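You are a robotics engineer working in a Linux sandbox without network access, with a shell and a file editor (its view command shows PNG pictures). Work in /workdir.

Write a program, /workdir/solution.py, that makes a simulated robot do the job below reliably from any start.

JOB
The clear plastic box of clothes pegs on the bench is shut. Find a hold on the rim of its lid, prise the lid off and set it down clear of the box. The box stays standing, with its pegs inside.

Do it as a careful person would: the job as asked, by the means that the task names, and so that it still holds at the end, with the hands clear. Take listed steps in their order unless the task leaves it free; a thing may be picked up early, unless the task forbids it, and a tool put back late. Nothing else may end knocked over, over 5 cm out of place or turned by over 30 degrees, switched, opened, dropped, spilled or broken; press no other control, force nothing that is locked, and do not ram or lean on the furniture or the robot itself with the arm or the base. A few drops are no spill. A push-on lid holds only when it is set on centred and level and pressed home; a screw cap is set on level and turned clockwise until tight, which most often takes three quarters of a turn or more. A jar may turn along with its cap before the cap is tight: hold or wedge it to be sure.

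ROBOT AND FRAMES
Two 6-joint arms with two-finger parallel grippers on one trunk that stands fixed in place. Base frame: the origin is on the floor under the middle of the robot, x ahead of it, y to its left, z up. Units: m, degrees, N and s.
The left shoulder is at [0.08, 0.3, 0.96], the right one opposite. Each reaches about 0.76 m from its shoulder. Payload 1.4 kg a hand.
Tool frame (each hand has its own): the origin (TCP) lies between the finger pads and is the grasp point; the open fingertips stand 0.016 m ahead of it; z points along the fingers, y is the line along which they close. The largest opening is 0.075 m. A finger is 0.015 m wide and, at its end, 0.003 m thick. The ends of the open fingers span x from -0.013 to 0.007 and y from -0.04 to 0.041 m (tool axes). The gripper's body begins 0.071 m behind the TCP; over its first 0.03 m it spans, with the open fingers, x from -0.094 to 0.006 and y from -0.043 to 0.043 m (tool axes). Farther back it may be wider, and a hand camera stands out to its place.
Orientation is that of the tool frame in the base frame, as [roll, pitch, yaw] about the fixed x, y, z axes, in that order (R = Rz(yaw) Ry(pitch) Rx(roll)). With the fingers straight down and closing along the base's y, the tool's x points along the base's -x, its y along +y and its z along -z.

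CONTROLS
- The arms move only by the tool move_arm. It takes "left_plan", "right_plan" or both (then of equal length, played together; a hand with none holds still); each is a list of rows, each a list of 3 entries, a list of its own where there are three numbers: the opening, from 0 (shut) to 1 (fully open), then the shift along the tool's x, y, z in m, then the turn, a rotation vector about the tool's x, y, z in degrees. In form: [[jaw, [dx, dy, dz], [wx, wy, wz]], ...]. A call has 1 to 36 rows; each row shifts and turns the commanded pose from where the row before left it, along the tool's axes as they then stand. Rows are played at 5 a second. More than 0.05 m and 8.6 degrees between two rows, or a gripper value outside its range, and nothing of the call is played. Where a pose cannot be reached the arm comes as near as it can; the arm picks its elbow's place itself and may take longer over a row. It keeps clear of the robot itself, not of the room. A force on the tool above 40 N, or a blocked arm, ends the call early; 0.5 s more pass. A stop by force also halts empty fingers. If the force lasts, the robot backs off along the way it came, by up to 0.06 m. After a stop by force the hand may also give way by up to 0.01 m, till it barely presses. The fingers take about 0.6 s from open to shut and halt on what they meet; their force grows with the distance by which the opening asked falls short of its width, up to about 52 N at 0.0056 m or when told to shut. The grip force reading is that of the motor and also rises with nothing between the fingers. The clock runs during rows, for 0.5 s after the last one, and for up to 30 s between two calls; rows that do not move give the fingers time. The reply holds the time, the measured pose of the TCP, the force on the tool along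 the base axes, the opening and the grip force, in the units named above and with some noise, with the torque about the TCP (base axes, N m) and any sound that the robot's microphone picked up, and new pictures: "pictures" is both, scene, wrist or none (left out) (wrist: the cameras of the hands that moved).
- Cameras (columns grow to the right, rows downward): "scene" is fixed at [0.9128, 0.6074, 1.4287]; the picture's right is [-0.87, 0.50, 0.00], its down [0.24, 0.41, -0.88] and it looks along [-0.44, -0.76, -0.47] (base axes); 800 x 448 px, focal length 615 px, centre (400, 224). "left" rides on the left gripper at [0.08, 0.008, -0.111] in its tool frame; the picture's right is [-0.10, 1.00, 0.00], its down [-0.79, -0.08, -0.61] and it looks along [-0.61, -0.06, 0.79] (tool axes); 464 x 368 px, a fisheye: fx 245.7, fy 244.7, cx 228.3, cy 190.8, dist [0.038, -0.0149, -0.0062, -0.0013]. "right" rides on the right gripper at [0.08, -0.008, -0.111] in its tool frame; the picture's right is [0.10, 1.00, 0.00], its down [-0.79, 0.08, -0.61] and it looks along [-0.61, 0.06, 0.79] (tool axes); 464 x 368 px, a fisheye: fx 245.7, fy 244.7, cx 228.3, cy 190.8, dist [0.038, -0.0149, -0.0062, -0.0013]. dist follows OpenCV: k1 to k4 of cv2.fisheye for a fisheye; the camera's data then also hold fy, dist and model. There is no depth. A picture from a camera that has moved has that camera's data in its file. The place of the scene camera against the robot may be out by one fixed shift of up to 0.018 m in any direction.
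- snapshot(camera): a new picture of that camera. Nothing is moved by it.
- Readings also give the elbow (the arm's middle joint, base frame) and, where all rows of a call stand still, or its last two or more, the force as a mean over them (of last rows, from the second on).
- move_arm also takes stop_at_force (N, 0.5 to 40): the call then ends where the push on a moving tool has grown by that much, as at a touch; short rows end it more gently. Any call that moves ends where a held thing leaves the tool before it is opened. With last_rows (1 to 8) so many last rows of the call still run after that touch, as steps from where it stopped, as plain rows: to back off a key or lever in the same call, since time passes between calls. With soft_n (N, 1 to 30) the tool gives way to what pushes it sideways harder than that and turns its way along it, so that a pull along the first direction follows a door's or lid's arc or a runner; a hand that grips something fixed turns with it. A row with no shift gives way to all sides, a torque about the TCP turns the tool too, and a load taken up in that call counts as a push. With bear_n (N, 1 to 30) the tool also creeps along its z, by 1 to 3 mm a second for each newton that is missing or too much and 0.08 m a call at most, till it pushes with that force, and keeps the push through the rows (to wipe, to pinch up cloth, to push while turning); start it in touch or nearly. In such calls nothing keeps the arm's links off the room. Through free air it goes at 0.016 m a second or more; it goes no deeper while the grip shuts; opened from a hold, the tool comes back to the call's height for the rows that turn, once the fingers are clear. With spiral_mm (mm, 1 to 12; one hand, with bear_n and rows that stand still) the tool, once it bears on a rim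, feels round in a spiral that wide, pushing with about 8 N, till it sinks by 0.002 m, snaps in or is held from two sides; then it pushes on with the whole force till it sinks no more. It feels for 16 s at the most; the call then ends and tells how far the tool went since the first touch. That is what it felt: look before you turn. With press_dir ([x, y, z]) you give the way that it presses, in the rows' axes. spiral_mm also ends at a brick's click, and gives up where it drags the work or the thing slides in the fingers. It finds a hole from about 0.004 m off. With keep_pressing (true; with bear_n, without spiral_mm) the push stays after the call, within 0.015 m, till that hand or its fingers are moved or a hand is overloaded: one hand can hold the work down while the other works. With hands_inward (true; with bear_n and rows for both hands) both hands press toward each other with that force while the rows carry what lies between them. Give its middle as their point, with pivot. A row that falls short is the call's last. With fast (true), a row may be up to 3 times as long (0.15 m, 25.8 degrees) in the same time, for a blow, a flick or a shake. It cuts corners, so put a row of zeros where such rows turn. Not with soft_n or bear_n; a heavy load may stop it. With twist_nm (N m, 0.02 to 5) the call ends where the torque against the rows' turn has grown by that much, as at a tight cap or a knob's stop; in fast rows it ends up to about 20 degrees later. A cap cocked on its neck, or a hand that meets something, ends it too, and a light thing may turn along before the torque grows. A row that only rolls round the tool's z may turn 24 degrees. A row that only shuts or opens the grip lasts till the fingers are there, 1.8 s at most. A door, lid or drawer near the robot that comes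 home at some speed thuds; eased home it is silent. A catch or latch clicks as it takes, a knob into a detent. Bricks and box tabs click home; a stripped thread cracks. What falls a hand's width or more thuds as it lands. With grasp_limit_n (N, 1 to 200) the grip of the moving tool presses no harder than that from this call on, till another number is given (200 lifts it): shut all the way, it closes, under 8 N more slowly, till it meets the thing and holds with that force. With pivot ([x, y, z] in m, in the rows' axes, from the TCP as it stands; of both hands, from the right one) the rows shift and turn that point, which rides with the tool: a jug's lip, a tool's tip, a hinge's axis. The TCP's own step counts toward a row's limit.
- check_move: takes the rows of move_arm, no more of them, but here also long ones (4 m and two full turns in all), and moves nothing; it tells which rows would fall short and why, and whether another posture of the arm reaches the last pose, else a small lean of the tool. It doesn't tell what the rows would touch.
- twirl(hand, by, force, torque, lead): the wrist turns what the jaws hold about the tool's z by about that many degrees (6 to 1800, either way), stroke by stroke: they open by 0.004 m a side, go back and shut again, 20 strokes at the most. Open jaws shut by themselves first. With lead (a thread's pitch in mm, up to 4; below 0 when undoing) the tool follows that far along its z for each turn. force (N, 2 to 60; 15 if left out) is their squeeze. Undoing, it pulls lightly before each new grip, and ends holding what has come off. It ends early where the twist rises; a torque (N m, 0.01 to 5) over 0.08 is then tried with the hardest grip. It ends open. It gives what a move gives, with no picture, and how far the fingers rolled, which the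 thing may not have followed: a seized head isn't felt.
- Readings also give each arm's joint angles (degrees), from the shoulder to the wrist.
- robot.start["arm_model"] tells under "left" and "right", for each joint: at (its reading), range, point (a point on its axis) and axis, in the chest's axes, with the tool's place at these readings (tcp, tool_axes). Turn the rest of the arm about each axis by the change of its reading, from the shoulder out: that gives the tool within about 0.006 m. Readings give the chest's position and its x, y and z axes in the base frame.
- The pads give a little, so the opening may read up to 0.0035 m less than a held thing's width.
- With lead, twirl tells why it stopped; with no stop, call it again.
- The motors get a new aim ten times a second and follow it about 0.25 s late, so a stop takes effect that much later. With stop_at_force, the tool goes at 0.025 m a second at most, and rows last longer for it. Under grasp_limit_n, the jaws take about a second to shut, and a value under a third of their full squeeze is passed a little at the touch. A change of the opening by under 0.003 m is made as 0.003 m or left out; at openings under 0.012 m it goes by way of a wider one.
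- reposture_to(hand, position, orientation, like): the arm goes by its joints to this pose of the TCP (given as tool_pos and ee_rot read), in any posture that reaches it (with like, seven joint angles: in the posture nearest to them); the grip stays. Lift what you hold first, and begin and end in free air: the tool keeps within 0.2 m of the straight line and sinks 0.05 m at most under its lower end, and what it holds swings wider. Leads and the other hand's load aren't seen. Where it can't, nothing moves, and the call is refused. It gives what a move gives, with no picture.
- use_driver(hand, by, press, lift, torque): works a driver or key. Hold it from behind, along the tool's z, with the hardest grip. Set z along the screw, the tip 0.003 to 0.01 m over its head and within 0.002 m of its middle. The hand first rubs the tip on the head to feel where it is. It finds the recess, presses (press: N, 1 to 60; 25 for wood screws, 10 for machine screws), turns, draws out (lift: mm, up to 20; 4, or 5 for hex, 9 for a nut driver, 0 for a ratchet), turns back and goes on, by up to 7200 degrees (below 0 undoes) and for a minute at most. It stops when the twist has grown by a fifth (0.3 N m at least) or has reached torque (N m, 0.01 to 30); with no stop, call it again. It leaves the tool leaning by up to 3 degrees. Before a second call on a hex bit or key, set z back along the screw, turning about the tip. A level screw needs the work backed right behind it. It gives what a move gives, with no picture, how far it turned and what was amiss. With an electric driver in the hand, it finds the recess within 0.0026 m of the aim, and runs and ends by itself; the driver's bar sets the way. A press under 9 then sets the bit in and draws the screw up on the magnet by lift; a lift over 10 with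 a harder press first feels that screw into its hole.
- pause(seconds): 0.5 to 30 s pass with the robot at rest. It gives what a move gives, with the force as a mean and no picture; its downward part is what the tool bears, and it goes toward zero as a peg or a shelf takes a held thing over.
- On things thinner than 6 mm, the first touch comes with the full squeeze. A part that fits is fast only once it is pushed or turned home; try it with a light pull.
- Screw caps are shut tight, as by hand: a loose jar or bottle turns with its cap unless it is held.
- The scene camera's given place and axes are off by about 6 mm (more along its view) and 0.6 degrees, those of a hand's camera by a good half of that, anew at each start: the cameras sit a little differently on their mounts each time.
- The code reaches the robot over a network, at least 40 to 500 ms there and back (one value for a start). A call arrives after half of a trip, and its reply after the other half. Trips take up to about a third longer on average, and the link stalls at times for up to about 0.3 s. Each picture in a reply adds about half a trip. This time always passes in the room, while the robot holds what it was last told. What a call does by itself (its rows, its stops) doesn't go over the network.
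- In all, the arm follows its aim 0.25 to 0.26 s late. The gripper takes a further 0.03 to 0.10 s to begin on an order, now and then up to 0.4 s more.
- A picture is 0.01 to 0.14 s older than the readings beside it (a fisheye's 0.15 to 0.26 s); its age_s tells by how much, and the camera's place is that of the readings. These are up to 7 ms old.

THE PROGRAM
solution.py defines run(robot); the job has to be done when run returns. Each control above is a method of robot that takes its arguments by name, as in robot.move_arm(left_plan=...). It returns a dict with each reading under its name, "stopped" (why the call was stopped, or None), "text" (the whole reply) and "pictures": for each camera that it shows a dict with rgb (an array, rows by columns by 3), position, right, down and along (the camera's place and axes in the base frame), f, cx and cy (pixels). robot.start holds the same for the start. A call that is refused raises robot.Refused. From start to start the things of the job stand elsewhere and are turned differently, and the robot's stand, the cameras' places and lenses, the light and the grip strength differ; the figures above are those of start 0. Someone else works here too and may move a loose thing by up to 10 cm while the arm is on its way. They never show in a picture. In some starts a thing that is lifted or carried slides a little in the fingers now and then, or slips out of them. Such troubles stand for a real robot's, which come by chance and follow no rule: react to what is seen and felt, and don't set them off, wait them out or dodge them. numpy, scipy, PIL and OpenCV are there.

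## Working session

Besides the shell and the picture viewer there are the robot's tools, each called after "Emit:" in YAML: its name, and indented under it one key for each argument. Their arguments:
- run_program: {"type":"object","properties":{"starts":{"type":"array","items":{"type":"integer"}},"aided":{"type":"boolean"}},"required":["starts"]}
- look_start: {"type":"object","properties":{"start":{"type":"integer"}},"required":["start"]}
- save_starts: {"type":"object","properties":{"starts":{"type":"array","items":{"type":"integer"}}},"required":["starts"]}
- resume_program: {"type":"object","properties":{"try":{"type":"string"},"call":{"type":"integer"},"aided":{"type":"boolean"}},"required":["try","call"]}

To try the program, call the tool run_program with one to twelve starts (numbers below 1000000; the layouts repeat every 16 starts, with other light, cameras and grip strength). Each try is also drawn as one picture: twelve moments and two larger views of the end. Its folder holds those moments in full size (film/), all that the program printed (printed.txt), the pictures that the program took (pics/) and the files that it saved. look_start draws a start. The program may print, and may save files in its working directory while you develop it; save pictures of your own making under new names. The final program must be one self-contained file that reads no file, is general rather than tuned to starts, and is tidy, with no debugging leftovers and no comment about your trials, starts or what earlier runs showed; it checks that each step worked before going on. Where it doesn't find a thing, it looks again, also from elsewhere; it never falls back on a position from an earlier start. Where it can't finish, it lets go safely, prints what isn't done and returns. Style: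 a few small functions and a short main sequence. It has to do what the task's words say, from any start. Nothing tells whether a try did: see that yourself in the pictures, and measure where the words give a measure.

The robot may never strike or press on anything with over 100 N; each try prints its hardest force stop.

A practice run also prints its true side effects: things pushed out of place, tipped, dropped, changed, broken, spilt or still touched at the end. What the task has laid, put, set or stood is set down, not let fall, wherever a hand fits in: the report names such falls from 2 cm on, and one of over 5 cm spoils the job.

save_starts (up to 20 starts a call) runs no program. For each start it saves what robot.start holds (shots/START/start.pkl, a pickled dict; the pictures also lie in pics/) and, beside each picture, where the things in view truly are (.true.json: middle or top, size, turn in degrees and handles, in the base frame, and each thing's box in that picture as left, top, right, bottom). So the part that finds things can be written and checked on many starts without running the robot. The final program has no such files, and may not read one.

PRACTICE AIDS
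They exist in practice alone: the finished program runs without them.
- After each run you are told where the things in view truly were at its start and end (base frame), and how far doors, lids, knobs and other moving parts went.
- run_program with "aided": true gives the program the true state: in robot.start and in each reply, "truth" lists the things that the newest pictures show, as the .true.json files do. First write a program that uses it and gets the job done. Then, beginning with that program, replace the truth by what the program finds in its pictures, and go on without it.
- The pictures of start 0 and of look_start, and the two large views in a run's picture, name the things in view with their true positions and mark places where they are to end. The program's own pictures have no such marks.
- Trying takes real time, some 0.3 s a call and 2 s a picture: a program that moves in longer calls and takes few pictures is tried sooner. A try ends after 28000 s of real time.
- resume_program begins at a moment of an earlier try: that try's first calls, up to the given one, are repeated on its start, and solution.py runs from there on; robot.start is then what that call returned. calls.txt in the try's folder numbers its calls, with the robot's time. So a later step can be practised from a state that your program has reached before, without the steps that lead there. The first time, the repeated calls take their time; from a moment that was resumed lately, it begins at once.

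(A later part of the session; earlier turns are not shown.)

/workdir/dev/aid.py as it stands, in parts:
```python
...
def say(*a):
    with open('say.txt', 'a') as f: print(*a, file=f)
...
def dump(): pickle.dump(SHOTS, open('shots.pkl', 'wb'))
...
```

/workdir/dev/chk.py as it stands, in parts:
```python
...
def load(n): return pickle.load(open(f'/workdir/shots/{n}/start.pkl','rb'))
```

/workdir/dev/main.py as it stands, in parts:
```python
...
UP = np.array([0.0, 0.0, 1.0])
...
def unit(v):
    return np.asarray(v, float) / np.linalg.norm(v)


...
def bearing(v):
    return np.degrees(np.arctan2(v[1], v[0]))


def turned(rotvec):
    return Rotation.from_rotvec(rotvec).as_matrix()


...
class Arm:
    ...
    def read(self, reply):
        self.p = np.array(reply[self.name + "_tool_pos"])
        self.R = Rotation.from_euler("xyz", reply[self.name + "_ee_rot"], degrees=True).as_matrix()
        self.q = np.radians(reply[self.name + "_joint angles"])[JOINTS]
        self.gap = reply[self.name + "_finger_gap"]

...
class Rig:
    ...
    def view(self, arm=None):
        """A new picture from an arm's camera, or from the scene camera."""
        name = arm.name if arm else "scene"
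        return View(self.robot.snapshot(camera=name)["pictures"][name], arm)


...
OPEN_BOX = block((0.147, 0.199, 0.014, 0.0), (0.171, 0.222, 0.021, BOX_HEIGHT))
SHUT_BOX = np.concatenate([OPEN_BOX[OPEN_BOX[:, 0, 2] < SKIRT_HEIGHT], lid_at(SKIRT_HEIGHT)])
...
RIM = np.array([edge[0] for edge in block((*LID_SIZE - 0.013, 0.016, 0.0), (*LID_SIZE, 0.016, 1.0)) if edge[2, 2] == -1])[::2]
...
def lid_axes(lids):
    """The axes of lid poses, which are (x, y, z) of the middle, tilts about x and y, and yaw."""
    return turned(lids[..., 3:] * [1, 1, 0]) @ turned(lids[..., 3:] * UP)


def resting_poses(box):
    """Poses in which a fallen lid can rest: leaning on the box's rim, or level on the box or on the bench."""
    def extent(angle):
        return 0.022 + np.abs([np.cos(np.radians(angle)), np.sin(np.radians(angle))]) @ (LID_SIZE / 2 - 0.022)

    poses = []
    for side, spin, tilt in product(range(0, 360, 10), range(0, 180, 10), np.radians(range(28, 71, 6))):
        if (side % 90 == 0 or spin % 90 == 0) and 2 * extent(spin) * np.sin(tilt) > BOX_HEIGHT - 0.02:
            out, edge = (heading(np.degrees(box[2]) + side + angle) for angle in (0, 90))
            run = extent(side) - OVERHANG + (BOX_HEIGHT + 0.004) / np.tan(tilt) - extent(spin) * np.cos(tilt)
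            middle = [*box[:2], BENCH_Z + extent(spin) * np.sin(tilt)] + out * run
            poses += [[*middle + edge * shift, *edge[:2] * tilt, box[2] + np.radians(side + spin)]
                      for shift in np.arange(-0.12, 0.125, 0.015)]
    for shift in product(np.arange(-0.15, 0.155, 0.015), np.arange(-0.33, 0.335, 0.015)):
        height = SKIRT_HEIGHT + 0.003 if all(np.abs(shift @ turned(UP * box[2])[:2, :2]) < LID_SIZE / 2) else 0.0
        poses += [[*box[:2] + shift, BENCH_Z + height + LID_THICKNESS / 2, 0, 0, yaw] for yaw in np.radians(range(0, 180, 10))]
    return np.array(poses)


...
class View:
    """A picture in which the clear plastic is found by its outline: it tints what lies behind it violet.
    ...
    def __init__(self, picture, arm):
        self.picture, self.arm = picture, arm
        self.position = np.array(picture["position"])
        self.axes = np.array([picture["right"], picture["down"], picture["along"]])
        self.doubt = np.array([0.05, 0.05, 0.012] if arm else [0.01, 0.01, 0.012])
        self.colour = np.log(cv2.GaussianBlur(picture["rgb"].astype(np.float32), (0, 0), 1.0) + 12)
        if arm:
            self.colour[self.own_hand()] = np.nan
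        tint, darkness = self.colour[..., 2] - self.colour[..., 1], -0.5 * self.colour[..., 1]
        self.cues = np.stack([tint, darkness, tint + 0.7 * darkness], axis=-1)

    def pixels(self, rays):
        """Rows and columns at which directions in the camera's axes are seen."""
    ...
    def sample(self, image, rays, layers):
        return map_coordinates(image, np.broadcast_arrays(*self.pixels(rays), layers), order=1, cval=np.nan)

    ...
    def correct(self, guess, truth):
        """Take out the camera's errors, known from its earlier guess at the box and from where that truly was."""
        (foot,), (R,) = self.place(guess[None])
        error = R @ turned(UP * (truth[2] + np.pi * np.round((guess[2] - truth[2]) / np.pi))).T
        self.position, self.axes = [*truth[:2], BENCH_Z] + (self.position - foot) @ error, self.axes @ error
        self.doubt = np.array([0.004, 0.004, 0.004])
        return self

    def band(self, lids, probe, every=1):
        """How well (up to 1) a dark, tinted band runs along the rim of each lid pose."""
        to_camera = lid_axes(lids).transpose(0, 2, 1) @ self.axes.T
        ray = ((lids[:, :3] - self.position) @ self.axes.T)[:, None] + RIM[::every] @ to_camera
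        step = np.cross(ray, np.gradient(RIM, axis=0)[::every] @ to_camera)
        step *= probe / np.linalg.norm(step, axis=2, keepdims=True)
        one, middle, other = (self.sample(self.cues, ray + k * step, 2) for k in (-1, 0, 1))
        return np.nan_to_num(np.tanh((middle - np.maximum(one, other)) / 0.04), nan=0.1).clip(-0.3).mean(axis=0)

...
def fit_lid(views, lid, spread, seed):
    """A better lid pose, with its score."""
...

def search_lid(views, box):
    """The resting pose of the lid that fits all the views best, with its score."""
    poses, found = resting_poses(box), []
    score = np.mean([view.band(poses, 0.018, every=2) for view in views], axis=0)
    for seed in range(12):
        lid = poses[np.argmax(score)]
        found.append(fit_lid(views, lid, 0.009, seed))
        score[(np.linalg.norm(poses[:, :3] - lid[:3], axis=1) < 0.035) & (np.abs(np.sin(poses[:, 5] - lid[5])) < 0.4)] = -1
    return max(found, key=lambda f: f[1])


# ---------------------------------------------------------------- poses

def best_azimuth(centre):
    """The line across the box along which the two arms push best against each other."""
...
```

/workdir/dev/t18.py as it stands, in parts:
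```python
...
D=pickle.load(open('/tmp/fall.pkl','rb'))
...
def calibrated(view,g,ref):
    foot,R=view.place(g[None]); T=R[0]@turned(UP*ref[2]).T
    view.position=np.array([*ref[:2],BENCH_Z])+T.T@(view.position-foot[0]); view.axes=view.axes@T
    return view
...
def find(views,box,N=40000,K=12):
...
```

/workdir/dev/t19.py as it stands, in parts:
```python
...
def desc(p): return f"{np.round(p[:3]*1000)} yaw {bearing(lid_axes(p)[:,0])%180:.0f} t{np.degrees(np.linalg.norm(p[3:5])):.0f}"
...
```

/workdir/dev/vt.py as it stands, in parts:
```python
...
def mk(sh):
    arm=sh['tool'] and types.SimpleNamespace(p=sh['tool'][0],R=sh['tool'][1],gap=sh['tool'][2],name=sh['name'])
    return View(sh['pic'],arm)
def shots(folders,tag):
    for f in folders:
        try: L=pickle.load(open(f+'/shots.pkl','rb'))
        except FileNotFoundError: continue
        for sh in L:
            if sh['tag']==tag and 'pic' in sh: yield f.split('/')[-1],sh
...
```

```bash
cd /workdir && cat > dev/t20.py <<'E'
from t19 import *
import main
from multiprocessing import Pool
def band(view,img,lids,probe,sig,every,floor,mode):
    to_camera = lid_axes(lids).transpose(0, 2, 1) @ view.axes.T
    ray = ((lids[:, :3] - view.position) @ view.axes.T)[:, None] + RIM[::every] @ to_camera
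    step = np.cross(ray, np.gradient(RIM, axis=0)[::every] @ to_camera)
    step *= probe / np.linalg.norm(step, axis=2, keepdims=True)
    a,c,b=(view.sample(img,ray+k*step,0) for k in (-1,0,1))
    return np.nan_to_num(np.tanh((c-(np.maximum(a,b) if mode else (a+b)/2))/sig),nan=0.1).clip(floor).mean(axis=0)
V=[(0,.018,.04,-.3,1),(1.5,.02,.03,-.3,1),(2.5,.025,.025,-.3,1),(2.5,.025,.025,-1,1),(2.5,.025,.025,0,1),(3.5,.03,.02,-.3,1),(2.5,.025,.04,-1,0)]
def job(a):
    f,seed=a; d=D[f]; rng=np.random.default_rng(seed)
    views=[mk(sh).correct(g,d['g0']) for sh,(g,s) in zip(d['fall'],d['G']) if s>0.6]
    ref=max(d['G'],key=lambda g:g[1])[0]
    true=TR[f]; box=d['g1']+np.r_[rng.normal(0,.008,2),rng.normal(0,.04),0,0,0]
    poses=resting_poses(box); Rt=lid_axes(true); R=lid_axes(poses)
    near=(np.linalg.norm(poses[:,:3]-true[:3],axis=1)<0.028)&(np.abs(R[:,:,0]@Rt[:,0])>0.96)&(np.abs(R[:,:,2]@Rt[:,2])>0.975)
    out=[]
    for blur,probe,sig,floor,mode in V:
        s=0
        for v in views:
            img=v.cues[...,2]; 
            if blur: m=np.isfinite(img); img=np.where(m,cv2.GaussianBlur(np.nan_to_num(img),(0,0),blur)/(1e-6+cv2.GaussianBlur(m.astype('float32'),(0,0),blur)),np.nan)
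            s=s+band(v,img[...,None],poses,probe,sig,2,floor,mode)
        k=0
        while k<60:
            i=np.argmax(s)
            if near[i]: break
            s[(np.linalg.norm(poses[:, :3] - poses[i,:3], axis=1) < 0.025) & (np.abs(np.sin(poses[:, 5] - poses[i,5])) < 0.3)] = -9; k+=1
        out.append(k)
    return out
import t18
TR={}
for f,d in D.items():
    views=[t18.calibrated(mk(sh),g,d['g0']) for sh,(g,s) in zip(d['fall'],d['G']) if s>0.6]
    for v in views: v.ridge=v.cues[...,2:].astype('float32').copy()
    p=t18.find(views,d['g1'])[0][0]; R=turned(p[3:]); n=R[:,2]*np.sign(R[2,2]); tilt=unit(np.cross(UP,n))*np.arccos(n[2])
    TR[f]=np.r_[p[:3],tilt[:2],np.radians(bearing(turned(tilt).T@R[:,0]))]
pickle.dump(TR,open('/tmp/truelids.pkl','wb'))
with Pool(2) as P:
    res=np.array(P.map(job,[(f,s) for f in D for s in range(4)])).reshape(len(D),4,-1)
for j,v in enumerate(V): print(v,[r[:,j].tolist() for r in res])
E
time python3 dev/t20.py
```

```text
(0, 0.018, 0.04, -0.3, 1) [[0, 0, 0, 0], [0, 0, 3, 0], [0, 0, 0, 1], [1, 1, 0, 12], [0, 0, 0, 0], [0, 0, 0, 0], [0, 0, 0, 2], [0, 0, 0, 2]]
(1.5, 0.02, 0.03, -0.3, 1) [[0, 0, 0, 0], [0, 0, 2, 0], [0, 0, 0, 0], [0, 1, 0, 12], [1, 2, 1, 0], [1, 1, 0, 1], [0, 0, 6, 11], [0, 0, 0, 2]]
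(2.5, 0.025, 0.025, -0.3, 1) [[0, 0, 0, 0], [0, 0, 2, 0], [4, 3, 6, 5], [0, 1, 0, 34], [5, 10, 8, 6], [1, 10, 3, 9], [22, 17, 52, 11], [0, 0, 1, 0]]
(2.5, 0.025, 0.025, -1, 1) [[0, 0, 0, 0], [0, 0, 0, 0], [2, 4, 11, 8], [0, 2, 0, 60], [8, 16, 13, 21], [1, 5, 4, 10], [23, 30, 60, 18], [60, 0, 2, 1]]
(2.5, 0.025, 0.025, 0, 1) [[0, 0, 0, 0], [0, 0, 2, 0], [5, 4, 8, 9], [0, 1, 0, 22], [14, 17, 15, 14], [7, 22, 9, 20], [23, 34, 46, 24], [1, 0, 1, 0]]
(3.5, 0.03, 0.02, -0.3, 1) [[0, 0, 0, 1], [0, 0, 2, 1], [35, 35, 35, 27], [1, 1, 2, 14], [44, 19, 47, 34], [60, 60, 57, 49], [22, 36, 60, 40], [48, 0, 2, 2]]
(2.5, 0.025, 0.04, -1, 0) [[0, 0, 0, 0], [0, 0, 0, 2], [0, 0, 0, 0], [0, 0, 0, 60], [35, 23, 60, 42], [0, 0, 1, 0], [0, 0, 0, 0], [60, 1, 0, 0]]
real	1m17.579s
user	2m9.985s
sys	0m12.222s
```

```bash
cd /workdir && cat > dev/t21.py <<'E'
from t19 import *
from multiprocessing import Pool
TR=pickle.load(open('/tmp/truelids.pkl','rb'))
def search(views,box,K,r,a,spread):
    poses, found = resting_poses(box), []
    score = np.mean([view.band(poses, 0.018, every=2) for view in views], axis=0)
    for seed in range(K):
        lid = poses[np.argmax(score)]
        found.append(fit_lid(views, lid, spread, seed))
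        score[(np.linalg.norm(poses[:, :3] - lid[:3], axis=1) < r) & (np.abs(np.sin(poses[:, 5] - lid[5])) < a)] = -1
    return found
def job(a):
    f,seed=a; d=D[f]; rng=np.random.default_rng(seed)
    views=[mk(sh).correct(g,d['g0']) for sh,(g,s) in zip(d['fall'],d['G']) if s>0.6]
    box=d['g1']+np.r_[rng.normal(0,.008,2),rng.normal(0,.04),0,0,0]; out=[]
    for cfg in ((20,.035,.4,.009),(20,.02,.2,.009)):
        F=search(views,box,*cfg); ok=[np.linalg.norm(p[:3]-TR[f][:3])<.012 and abs(np.sin(p[5]-TR[f][5]))<.15 for p,s in F]
        out.append(f"{ok.index(True) if any(ok) else -1}/{sum(ok)}:{max([s for (p,s),o in zip(F,ok) if o]+[0]):.2f}>{max([s for (p,s),o in zip(F,ok) if not o]+[0]):.2f}")
    return out
with Pool(2) as P:
    res=np.array(P.map(job,[(f,s) for f in D for s in range(4,8)])).reshape(len(D),4,-1)
for f,r in zip(D,res): print(f[9:],*r[:,0],'|',*r[:,1])
E
time python3 dev/t21.py
```

```text
start0 0/2:0.52>0.31 0/2:0.52>0.37 0/2:0.52>0.33 0/2:0.52>0.27 | 0/4:0.52>0.37 0/5:0.52>0.37 0/4:0.52>0.33 0/4:0.52>0.27
start13 0/2:0.50>0.40 0/2:0.50>0.40 0/2:0.50>0.40 0/1:0.48>0.40 | 0/3:0.50>0.40 0/2:0.50>0.40 0/3:0.50>0.40 0/5:0.50>0.40
start15 0/1:0.62>0.35 0/1:0.61>0.36 0/1:0.61>0.37 0/1:0.62>0.35 | 0/2:0.62>0.35 0/2:0.61>0.36 0/3:0.61>0.36 0/1:0.62>0.35
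start17 0/1:0.42>0.36 0/3:0.42>0.36 1/1:0.42>0.36 0/1:0.42>0.36 | 0/3:0.42>0.32 0/3:0.42>0.36 1/4:0.42>0.36 0/2:0.42>0.36
start2 0/2:0.53>0.40 1/1:0.53>0.40 1/1:0.53>0.41 0/1:0.53>0.41 | 0/4:0.53>0.40 1/2:0.53>0.41 1/3:0.53>0.41 0/4:0.53>0.40
start22 0/1:0.59>0.42 0/1:0.59>0.42 0/1:0.59>0.44 1/1:0.59>0.42 | 0/2:0.59>0.42 0/1:0.59>0.45 0/2:0.59>0.44 1/2:0.59>0.46
start4 0/1:0.35>0.30 17/1:0.35>0.24 -1/0:0.00>0.24 0/1:0.35>0.30 | 0/2:0.35>0.30 18/1:0.35>0.24 -1/0:0.00>0.25 0/1:0.35>0.30
start9 0/2:0.75>0.63 0/3:0.75>0.64 1/2:0.75>0.65 2/3:0.75>0.65 | 0/3:0.75>0.63 0/5:0.75>0.64 1/2:0.75>0.64 2/1:0.74>0.65
real	2m18.269s
user	4m17.951s
sys	0m4.391s
```

```bash
cd /workdir && cat > dev/t22.py <<'E'
from t19 import *
import main
from multiprocessing import Pool
from scipy.ndimage import uniform_filter1d
TR=pickle.load(open('/tmp/truelids.pkl','rb'))
def make(dark,sig,floor,sm,unseen):
    def band(view,lids,probe,every=1):
        if not hasattr(view,'img') or view.dk!=dark: view.dk=dark; view.img=(view.cues[...,0]+dark*view.cues[...,1]).astype('float32')
        to_camera = lid_axes(lids).transpose(0, 2, 1) @ view.axes.T
        ray = (((lids[:, :3] - view.position) @ view.axes.T)[:, None] + RIM[::every] @ to_camera).astype('float32')
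        step = np.cross(ray, (np.gradient(RIM, axis=0)[::every] @ to_camera).astype('float32'))
        step *= probe / np.linalg.norm(step, axis=2, keepdims=True)
        def S(r):
            v,u=view.pixels(r); return cv2.remap(view.img,u.astype('float32'),v.astype('float32'),cv2.INTER_LINEAR,borderMode=cv2.BORDER_CONSTANT,borderValue=np.nan)
        a,c,b=(S(ray+k*step) for k in (-1,0,1))
        if sm: a,c,b=((x+np.roll(x,1,0))/2 for x in (a,c,b))
        return np.nan_to_num(np.tanh((c-np.maximum(a,b))/sig),nan=unseen).clip(floor).mean(axis=0)
    return band
def job(cfg):
    View.band=make(*cfg); line=[]
    for f,d in D.items():
        if f[14:] not in ('13','17','4','22'): continue
        views=[mk(sh).correct(g,d['g0']) for sh,(g,s) in zip(d['fall'],d['G']) if s>0.6]
        poses=resting_poses(d['g1']+[-.006,.012,-.03,0,0,0]); score=np.mean([np.concatenate([v.band(p,0.018,every=2) for p in np.array_split(poses,2)]) for v in views],axis=0); F=[]
        for seed in range(8):
            lid = poses[np.argmax(score)]; F.append(fit_lid(views, lid, .009, seed))
            score[(np.linalg.norm(poses[:, :3] - lid[:3], axis=1) < .03) & (np.abs(np.sin(poses[:, 5] - lid[5])) < .3)] = -1
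        ok=[np.linalg.norm(p[:3]-TR[f][:3])<.012 and abs(np.sin(p[5]-TR[f][5]))<.15 for p,s in F]
        line.append(f"{f[14:]}: {ok.index(True) if any(ok) else -1} {fit_lid(views,TR[f],.003,0)[1]:.2f}>{max([s for (p,s),o in zip(F,ok) if not o]+[0]):.2f}")
    return cfg,line
C=[(.7,.04,-.3,0,.1),(.7,.02,-.3,0,.1),(.7,.02,-.3,1,.1),(.7,.012,-.3,1,.1),(.3,.02,-.3,1,.1),(0,.015,-.3,1,.1),(1.4,.03,-.3,1,.1),(.7,.02,-1,1,.1),(.7,.02,0,1,.3),(.7,.02,-.3,1,.35)]
with Pool(2) as P:
    for c,l in P.map(job,C): print(c,' | '.join(l))
E
time python3 dev/t22.py
```

```text
(0.7, 0.04, -0.3, 0, 0.1) 13: 0 0.50>0.39 | 17: 0 0.42>0.36 | 22: 0 0.59>0.43 | 4: -1 0.35>0.24
(0.7, 0.02, -0.3, 0, 0.1) 13: 0 0.51>0.44 | 17: 0 0.46>0.43 | 22: 0 0.67>0.48 | 4: -1 0.44>0.30
(0.7, 0.02, -0.3, 1, 0.1) 13: 0 0.58>0.51 | 17: 0 0.48>0.45 | 22: 0 0.66>0.51 | 4: -1 0.47>0.31
(0.7, 0.012, -0.3, 1, 0.1) 13: 0 0.61>0.57 | 17: 1 0.51>0.49 | 22: 0 0.69>0.57 | 4: -1 0.52>0.35
(0.3, 0.02, -0.3, 1, 0.1) 13: 0 0.69>0.53 | 17: 2 0.51>0.42 | 22: 0 0.55>0.43 | 4: -1 0.43>0.31
(0, 0.015, -0.3, 1, 0.1) 13: 0 0.66>0.48 | 17: 2 0.52>0.43 | 22: -1 0.38>0.42 | 4: -1 0.39>0.29
(1.4, 0.03, -0.3, 1, 0.1) 13: 0 0.58>0.47 | 17: -1 0.47>0.47 | 22: 0 0.67>0.62 | 4: -1 0.45>0.35
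(0.7, 0.02, -1, 1, 0.1) 13: 0 0.55>0.34 | 17: 4 0.32>0.40 | 22: 0 0.64>0.43 | 4: -1 0.41>0.13
(0.7, 0.02, 0, 1, 0.3) 13: 0 0.66>0.61 | 17: 0 0.59>0.55 | 22: 0 0.73>0.61 | 4: -1 0.56>0.44
(0.7, 0.02, -0.3, 1, 0.35) 13: 0 0.65>0.55 | 17: 1 0.51>0.53 | 22: 0 0.74>0.57 | 4: -1 0.51>0.40
real	0m23.482s
user	0m36.920s
sys	0m1.376s
```

```bash
cd /workdir && python3 - <<'E'
s=open('dev/main.py').read()
def rep(a,b,cnt=1):
    global s
    assert s.count(a)==cnt,(a,s.count(a))
    s=s.replace(a,b)
a=s.index('def search_lid'); b=s.index('# ---------------------------------------------------------------- poses')
s=s[:a]+'''def search_lid(views, box):
    """The resting pose of the lid that fits all the views best, with its score."""
    shifts = np.r_[np.eye(6)[:2], -np.eye(6)[:2], np.zeros((1, 6))] * 0.01
    poses, found = resting_poses(box) + shifts[:, None], []
    score = np.concatenate([np.mean([view.band(part, 0.018, every=2) for view in views], axis=0) for part in poses])
    poses = poses.reshape(-1, 6)
    for seed in range(12):
        lid = poses[np.argmax(score)]
        found.append(fit_lid(views, lid, 0.009, seed))
        score[(np.linalg.norm(poses[:, :3] - lid[:3], axis=1) < 0.035) & (np.abs(np.sin(poses[:, 5] - lid[5])) < 0.4)] = -1
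    return max(found, key=lambda f: f[1])


'''+s[b:]
rep("tint + 0.7 * darkness","tint + 0.5 * darkness")
rep("np.maximum(one, other)) / 0.04)","np.maximum(one, other)) / 0.025)")
open('dev/main.py','w').write(s)
E
cat > dev/t23.py <<'E'
from t19 import *
from multiprocessing import Pool
TR=pickle.load(open('/tmp/truelids.pkl','rb'))
def job(a):
    f,seed=a; d=D[f]; rng=np.random.default_rng(seed)
    views=[mk(sh).correct(g,d['g0']) for sh,(g,s) in zip(d['fall'],d['G']) if s>0.6]
    box=d['g1']+np.r_[rng.normal(0,.008,2),rng.normal(0,.04),0,0,0]; t=time.process_time()
    p,s=search_lid(views,box); return f"{1000*np.linalg.norm(p[:3]-TR[f][:3]):.0f}mm:{s:.2f}({time.process_time()-t:.0f}s)"
with Pool(2) as P:
    res=np.array(P.map(job,[(f,s) for f in D for s in range(4,8)])).reshape(len(D),4)
for f,r in zip(D,res): print(f[9:],*r)
E
time python3 dev/t23.py
```

```text
start0 3mm:0.57(6s) 3mm:0.57(6s) 3mm:0.57(6s) 3mm:0.57(6s)
start13 3mm:0.56(6s) 3mm:0.54(6s) 4mm:0.58(6s) 2mm:0.56(6s)
start15 1mm:0.65(6s) 1mm:0.65(6s) 1mm:0.65(6s) 1mm:0.65(6s)
start17 1mm:0.46(6s) 1mm:0.46(6s) 1mm:0.47(6s) 1mm:0.46(6s)
start2 3mm:0.56(4s) 3mm:0.56(4s) 3mm:0.56(4s) 3mm:0.56(4s)
start22 2mm:0.61(4s) 2mm:0.61(4s) 2mm:0.61(4s) 2mm:0.61(4s)
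start4 3mm:0.41(6s) 2mm:0.41(6s) 2mm:0.41(6s) 2mm:0.41(6s)
start9 6mm:0.79(4s) 6mm:0.79(4s) 6mm:0.79(4s) 6mm:0.79(4s)
real	1m28.424s
user	2m38.504s
sys	0m9.460s
```

```bash
cd /workdir && sed -i 's/np.arange(-0.33, 0.335, 0.015)/np.arange(-0.42, 0.425, 0.015)/' dev/main.py && cat > dev/t24.py <<'E'
from t19 import *
from multiprocessing import Pool
def job(f):
    look=[sh for _,sh in shots([f],'look')][:3]; end=[sh for _,sh in shots([f],'end')]
    if not end: return None
    G=[mk(sh).search(SHUT_BOX) for sh in look]; ref=max(G,key=lambda g:g[1])[0]
    ok=[s>0.6 and np.linalg.norm(g[:2]-ref[:2])<.05 for g,s in G]
    views=[mk(sh).correct(g,ref) for sh,(g,s),o in zip(end[:3],G,ok) if o]
    box,bs=max((v.search(OPEN_BOX) for v in views),key=lambda f:f[1])
    lid,s=search_lid(views,box)
    last=[l for l in open(f+'/say.txt') if l.startswith('lid')][-1].split()
    return f"{f[5:]} {''.join(sh['name'][0] for sh,o in zip(look,ok) if o)} box {bs:.2f} {desc(lid)} s{s:.2f} {[round(float(v.band(lid[None],.012)[0]),2) for v in views]} was {last[1][0]} {' '.join(last[3:6])}"
with Pool(2) as P:
    for r in P.map(job,sorted(glob.glob('runs/030_*')+glob.glob('runs/032_*')+glob.glob('runs/028_*'))): print(r)
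E
time python3 dev/t24.py
```

```text
None
None
None
None
None
None
None
None
None
None
030_start10009 lr box 0.76 [635. 581. 836.] yaw 10 t1 s0.62 [0.64, 0.59] was l 0.78 [618. 574.]
030_start1008 lr box 0.75 [571. 262. 836.] yaw 5 t1 s0.76 [0.79, 0.73] was l 0.87 [593. 257.]
030_start2001 lr box 0.70 [ 648. -313.  839.] yaw 91 t1 s0.72 [0.46, 0.98] was r 0.82 [ 659.
030_start3010 slr box 0.82 [ 624. -170.  834.] yaw 14 t2 s0.86 [0.97, 0.62, 0.98] was l 0.73 [769. 612.]
030_start4003 slr box 0.74 [ 637. -381.  837.] yaw 93 t2 s0.76 [0.94, 0.35, 0.98] was r 0.87 [ 656.
030_start5012 lr box 0.74 [598. 263. 845.] yaw 2 t1 s0.94 [0.99, 0.9] was l 0.88 [602. 255.]
030_start6005 slr box 0.74 [ 639. -362.  838.] yaw 174 t2 s0.60 [0.36, 0.6, 0.84] was r 0.87 [ 629.
030_start7014 slr box 0.76 [584. 350. 836.] yaw 166 t1 s0.66 [0.95, 0.88, 0.16] was l 0.84 [594. 350.]
030_start8012 slr box 0.64 [549. 204. 921.] yaw 16 t42 s0.60 [0.62, 0.54, 0.64] was r 0.35 [ 833.
030_start9016 lr box 0.76 [630. 284. 842.] yaw 86 t0 s0.92 [0.99, 0.84] was l 0.86 [609. 265.]
032_start101 sl box 0.74 [ 621. -250.  852.] yaw 74 t2 s0.69 [0.88, 0.51] was r 0.84 [ 649.
032_start102 lr box 0.72 [598. 326. 839.] yaw 3 t1 s0.91 [0.98, 0.85] was l 0.87 [605. 322.]
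032_start103 lr box 0.67 [654. 195. 834.] yaw 5 t3 s0.66 [0.93, 0.4] was l 0.86 [663. 187.]
032_start107 slr box 0.76 [673. 240. 841.] yaw 178 t1 s0.48 [0.1, 0.95, 0.39] was l 0.85 [661. 209.]
032_start110 lr box 0.72 [ 685. -410.  827.] yaw 99 t1 s0.58 [0.19, 0.97] was r 0.86 [ 669.
032_start122 lr box 0.73 [599. 234. 840.] yaw 180 t1 s0.90 [0.98, 0.83] was l 0.87 [600. 235.]
032_start8012 slr box 0.69 [592. 419. 841.] yaw 46 t1 s0.63 [0.27, 0.88, 0.75] was l 0.81 [602. 415.]
032_start9016 lr box 0.75 [605. 378. 840.] yaw 85 t3 s0.77 [0.86, 0.68] was l 0.83 [586. 365.]
real	2m22.726s
user	4m1.130s
sys	0m8.221s
```

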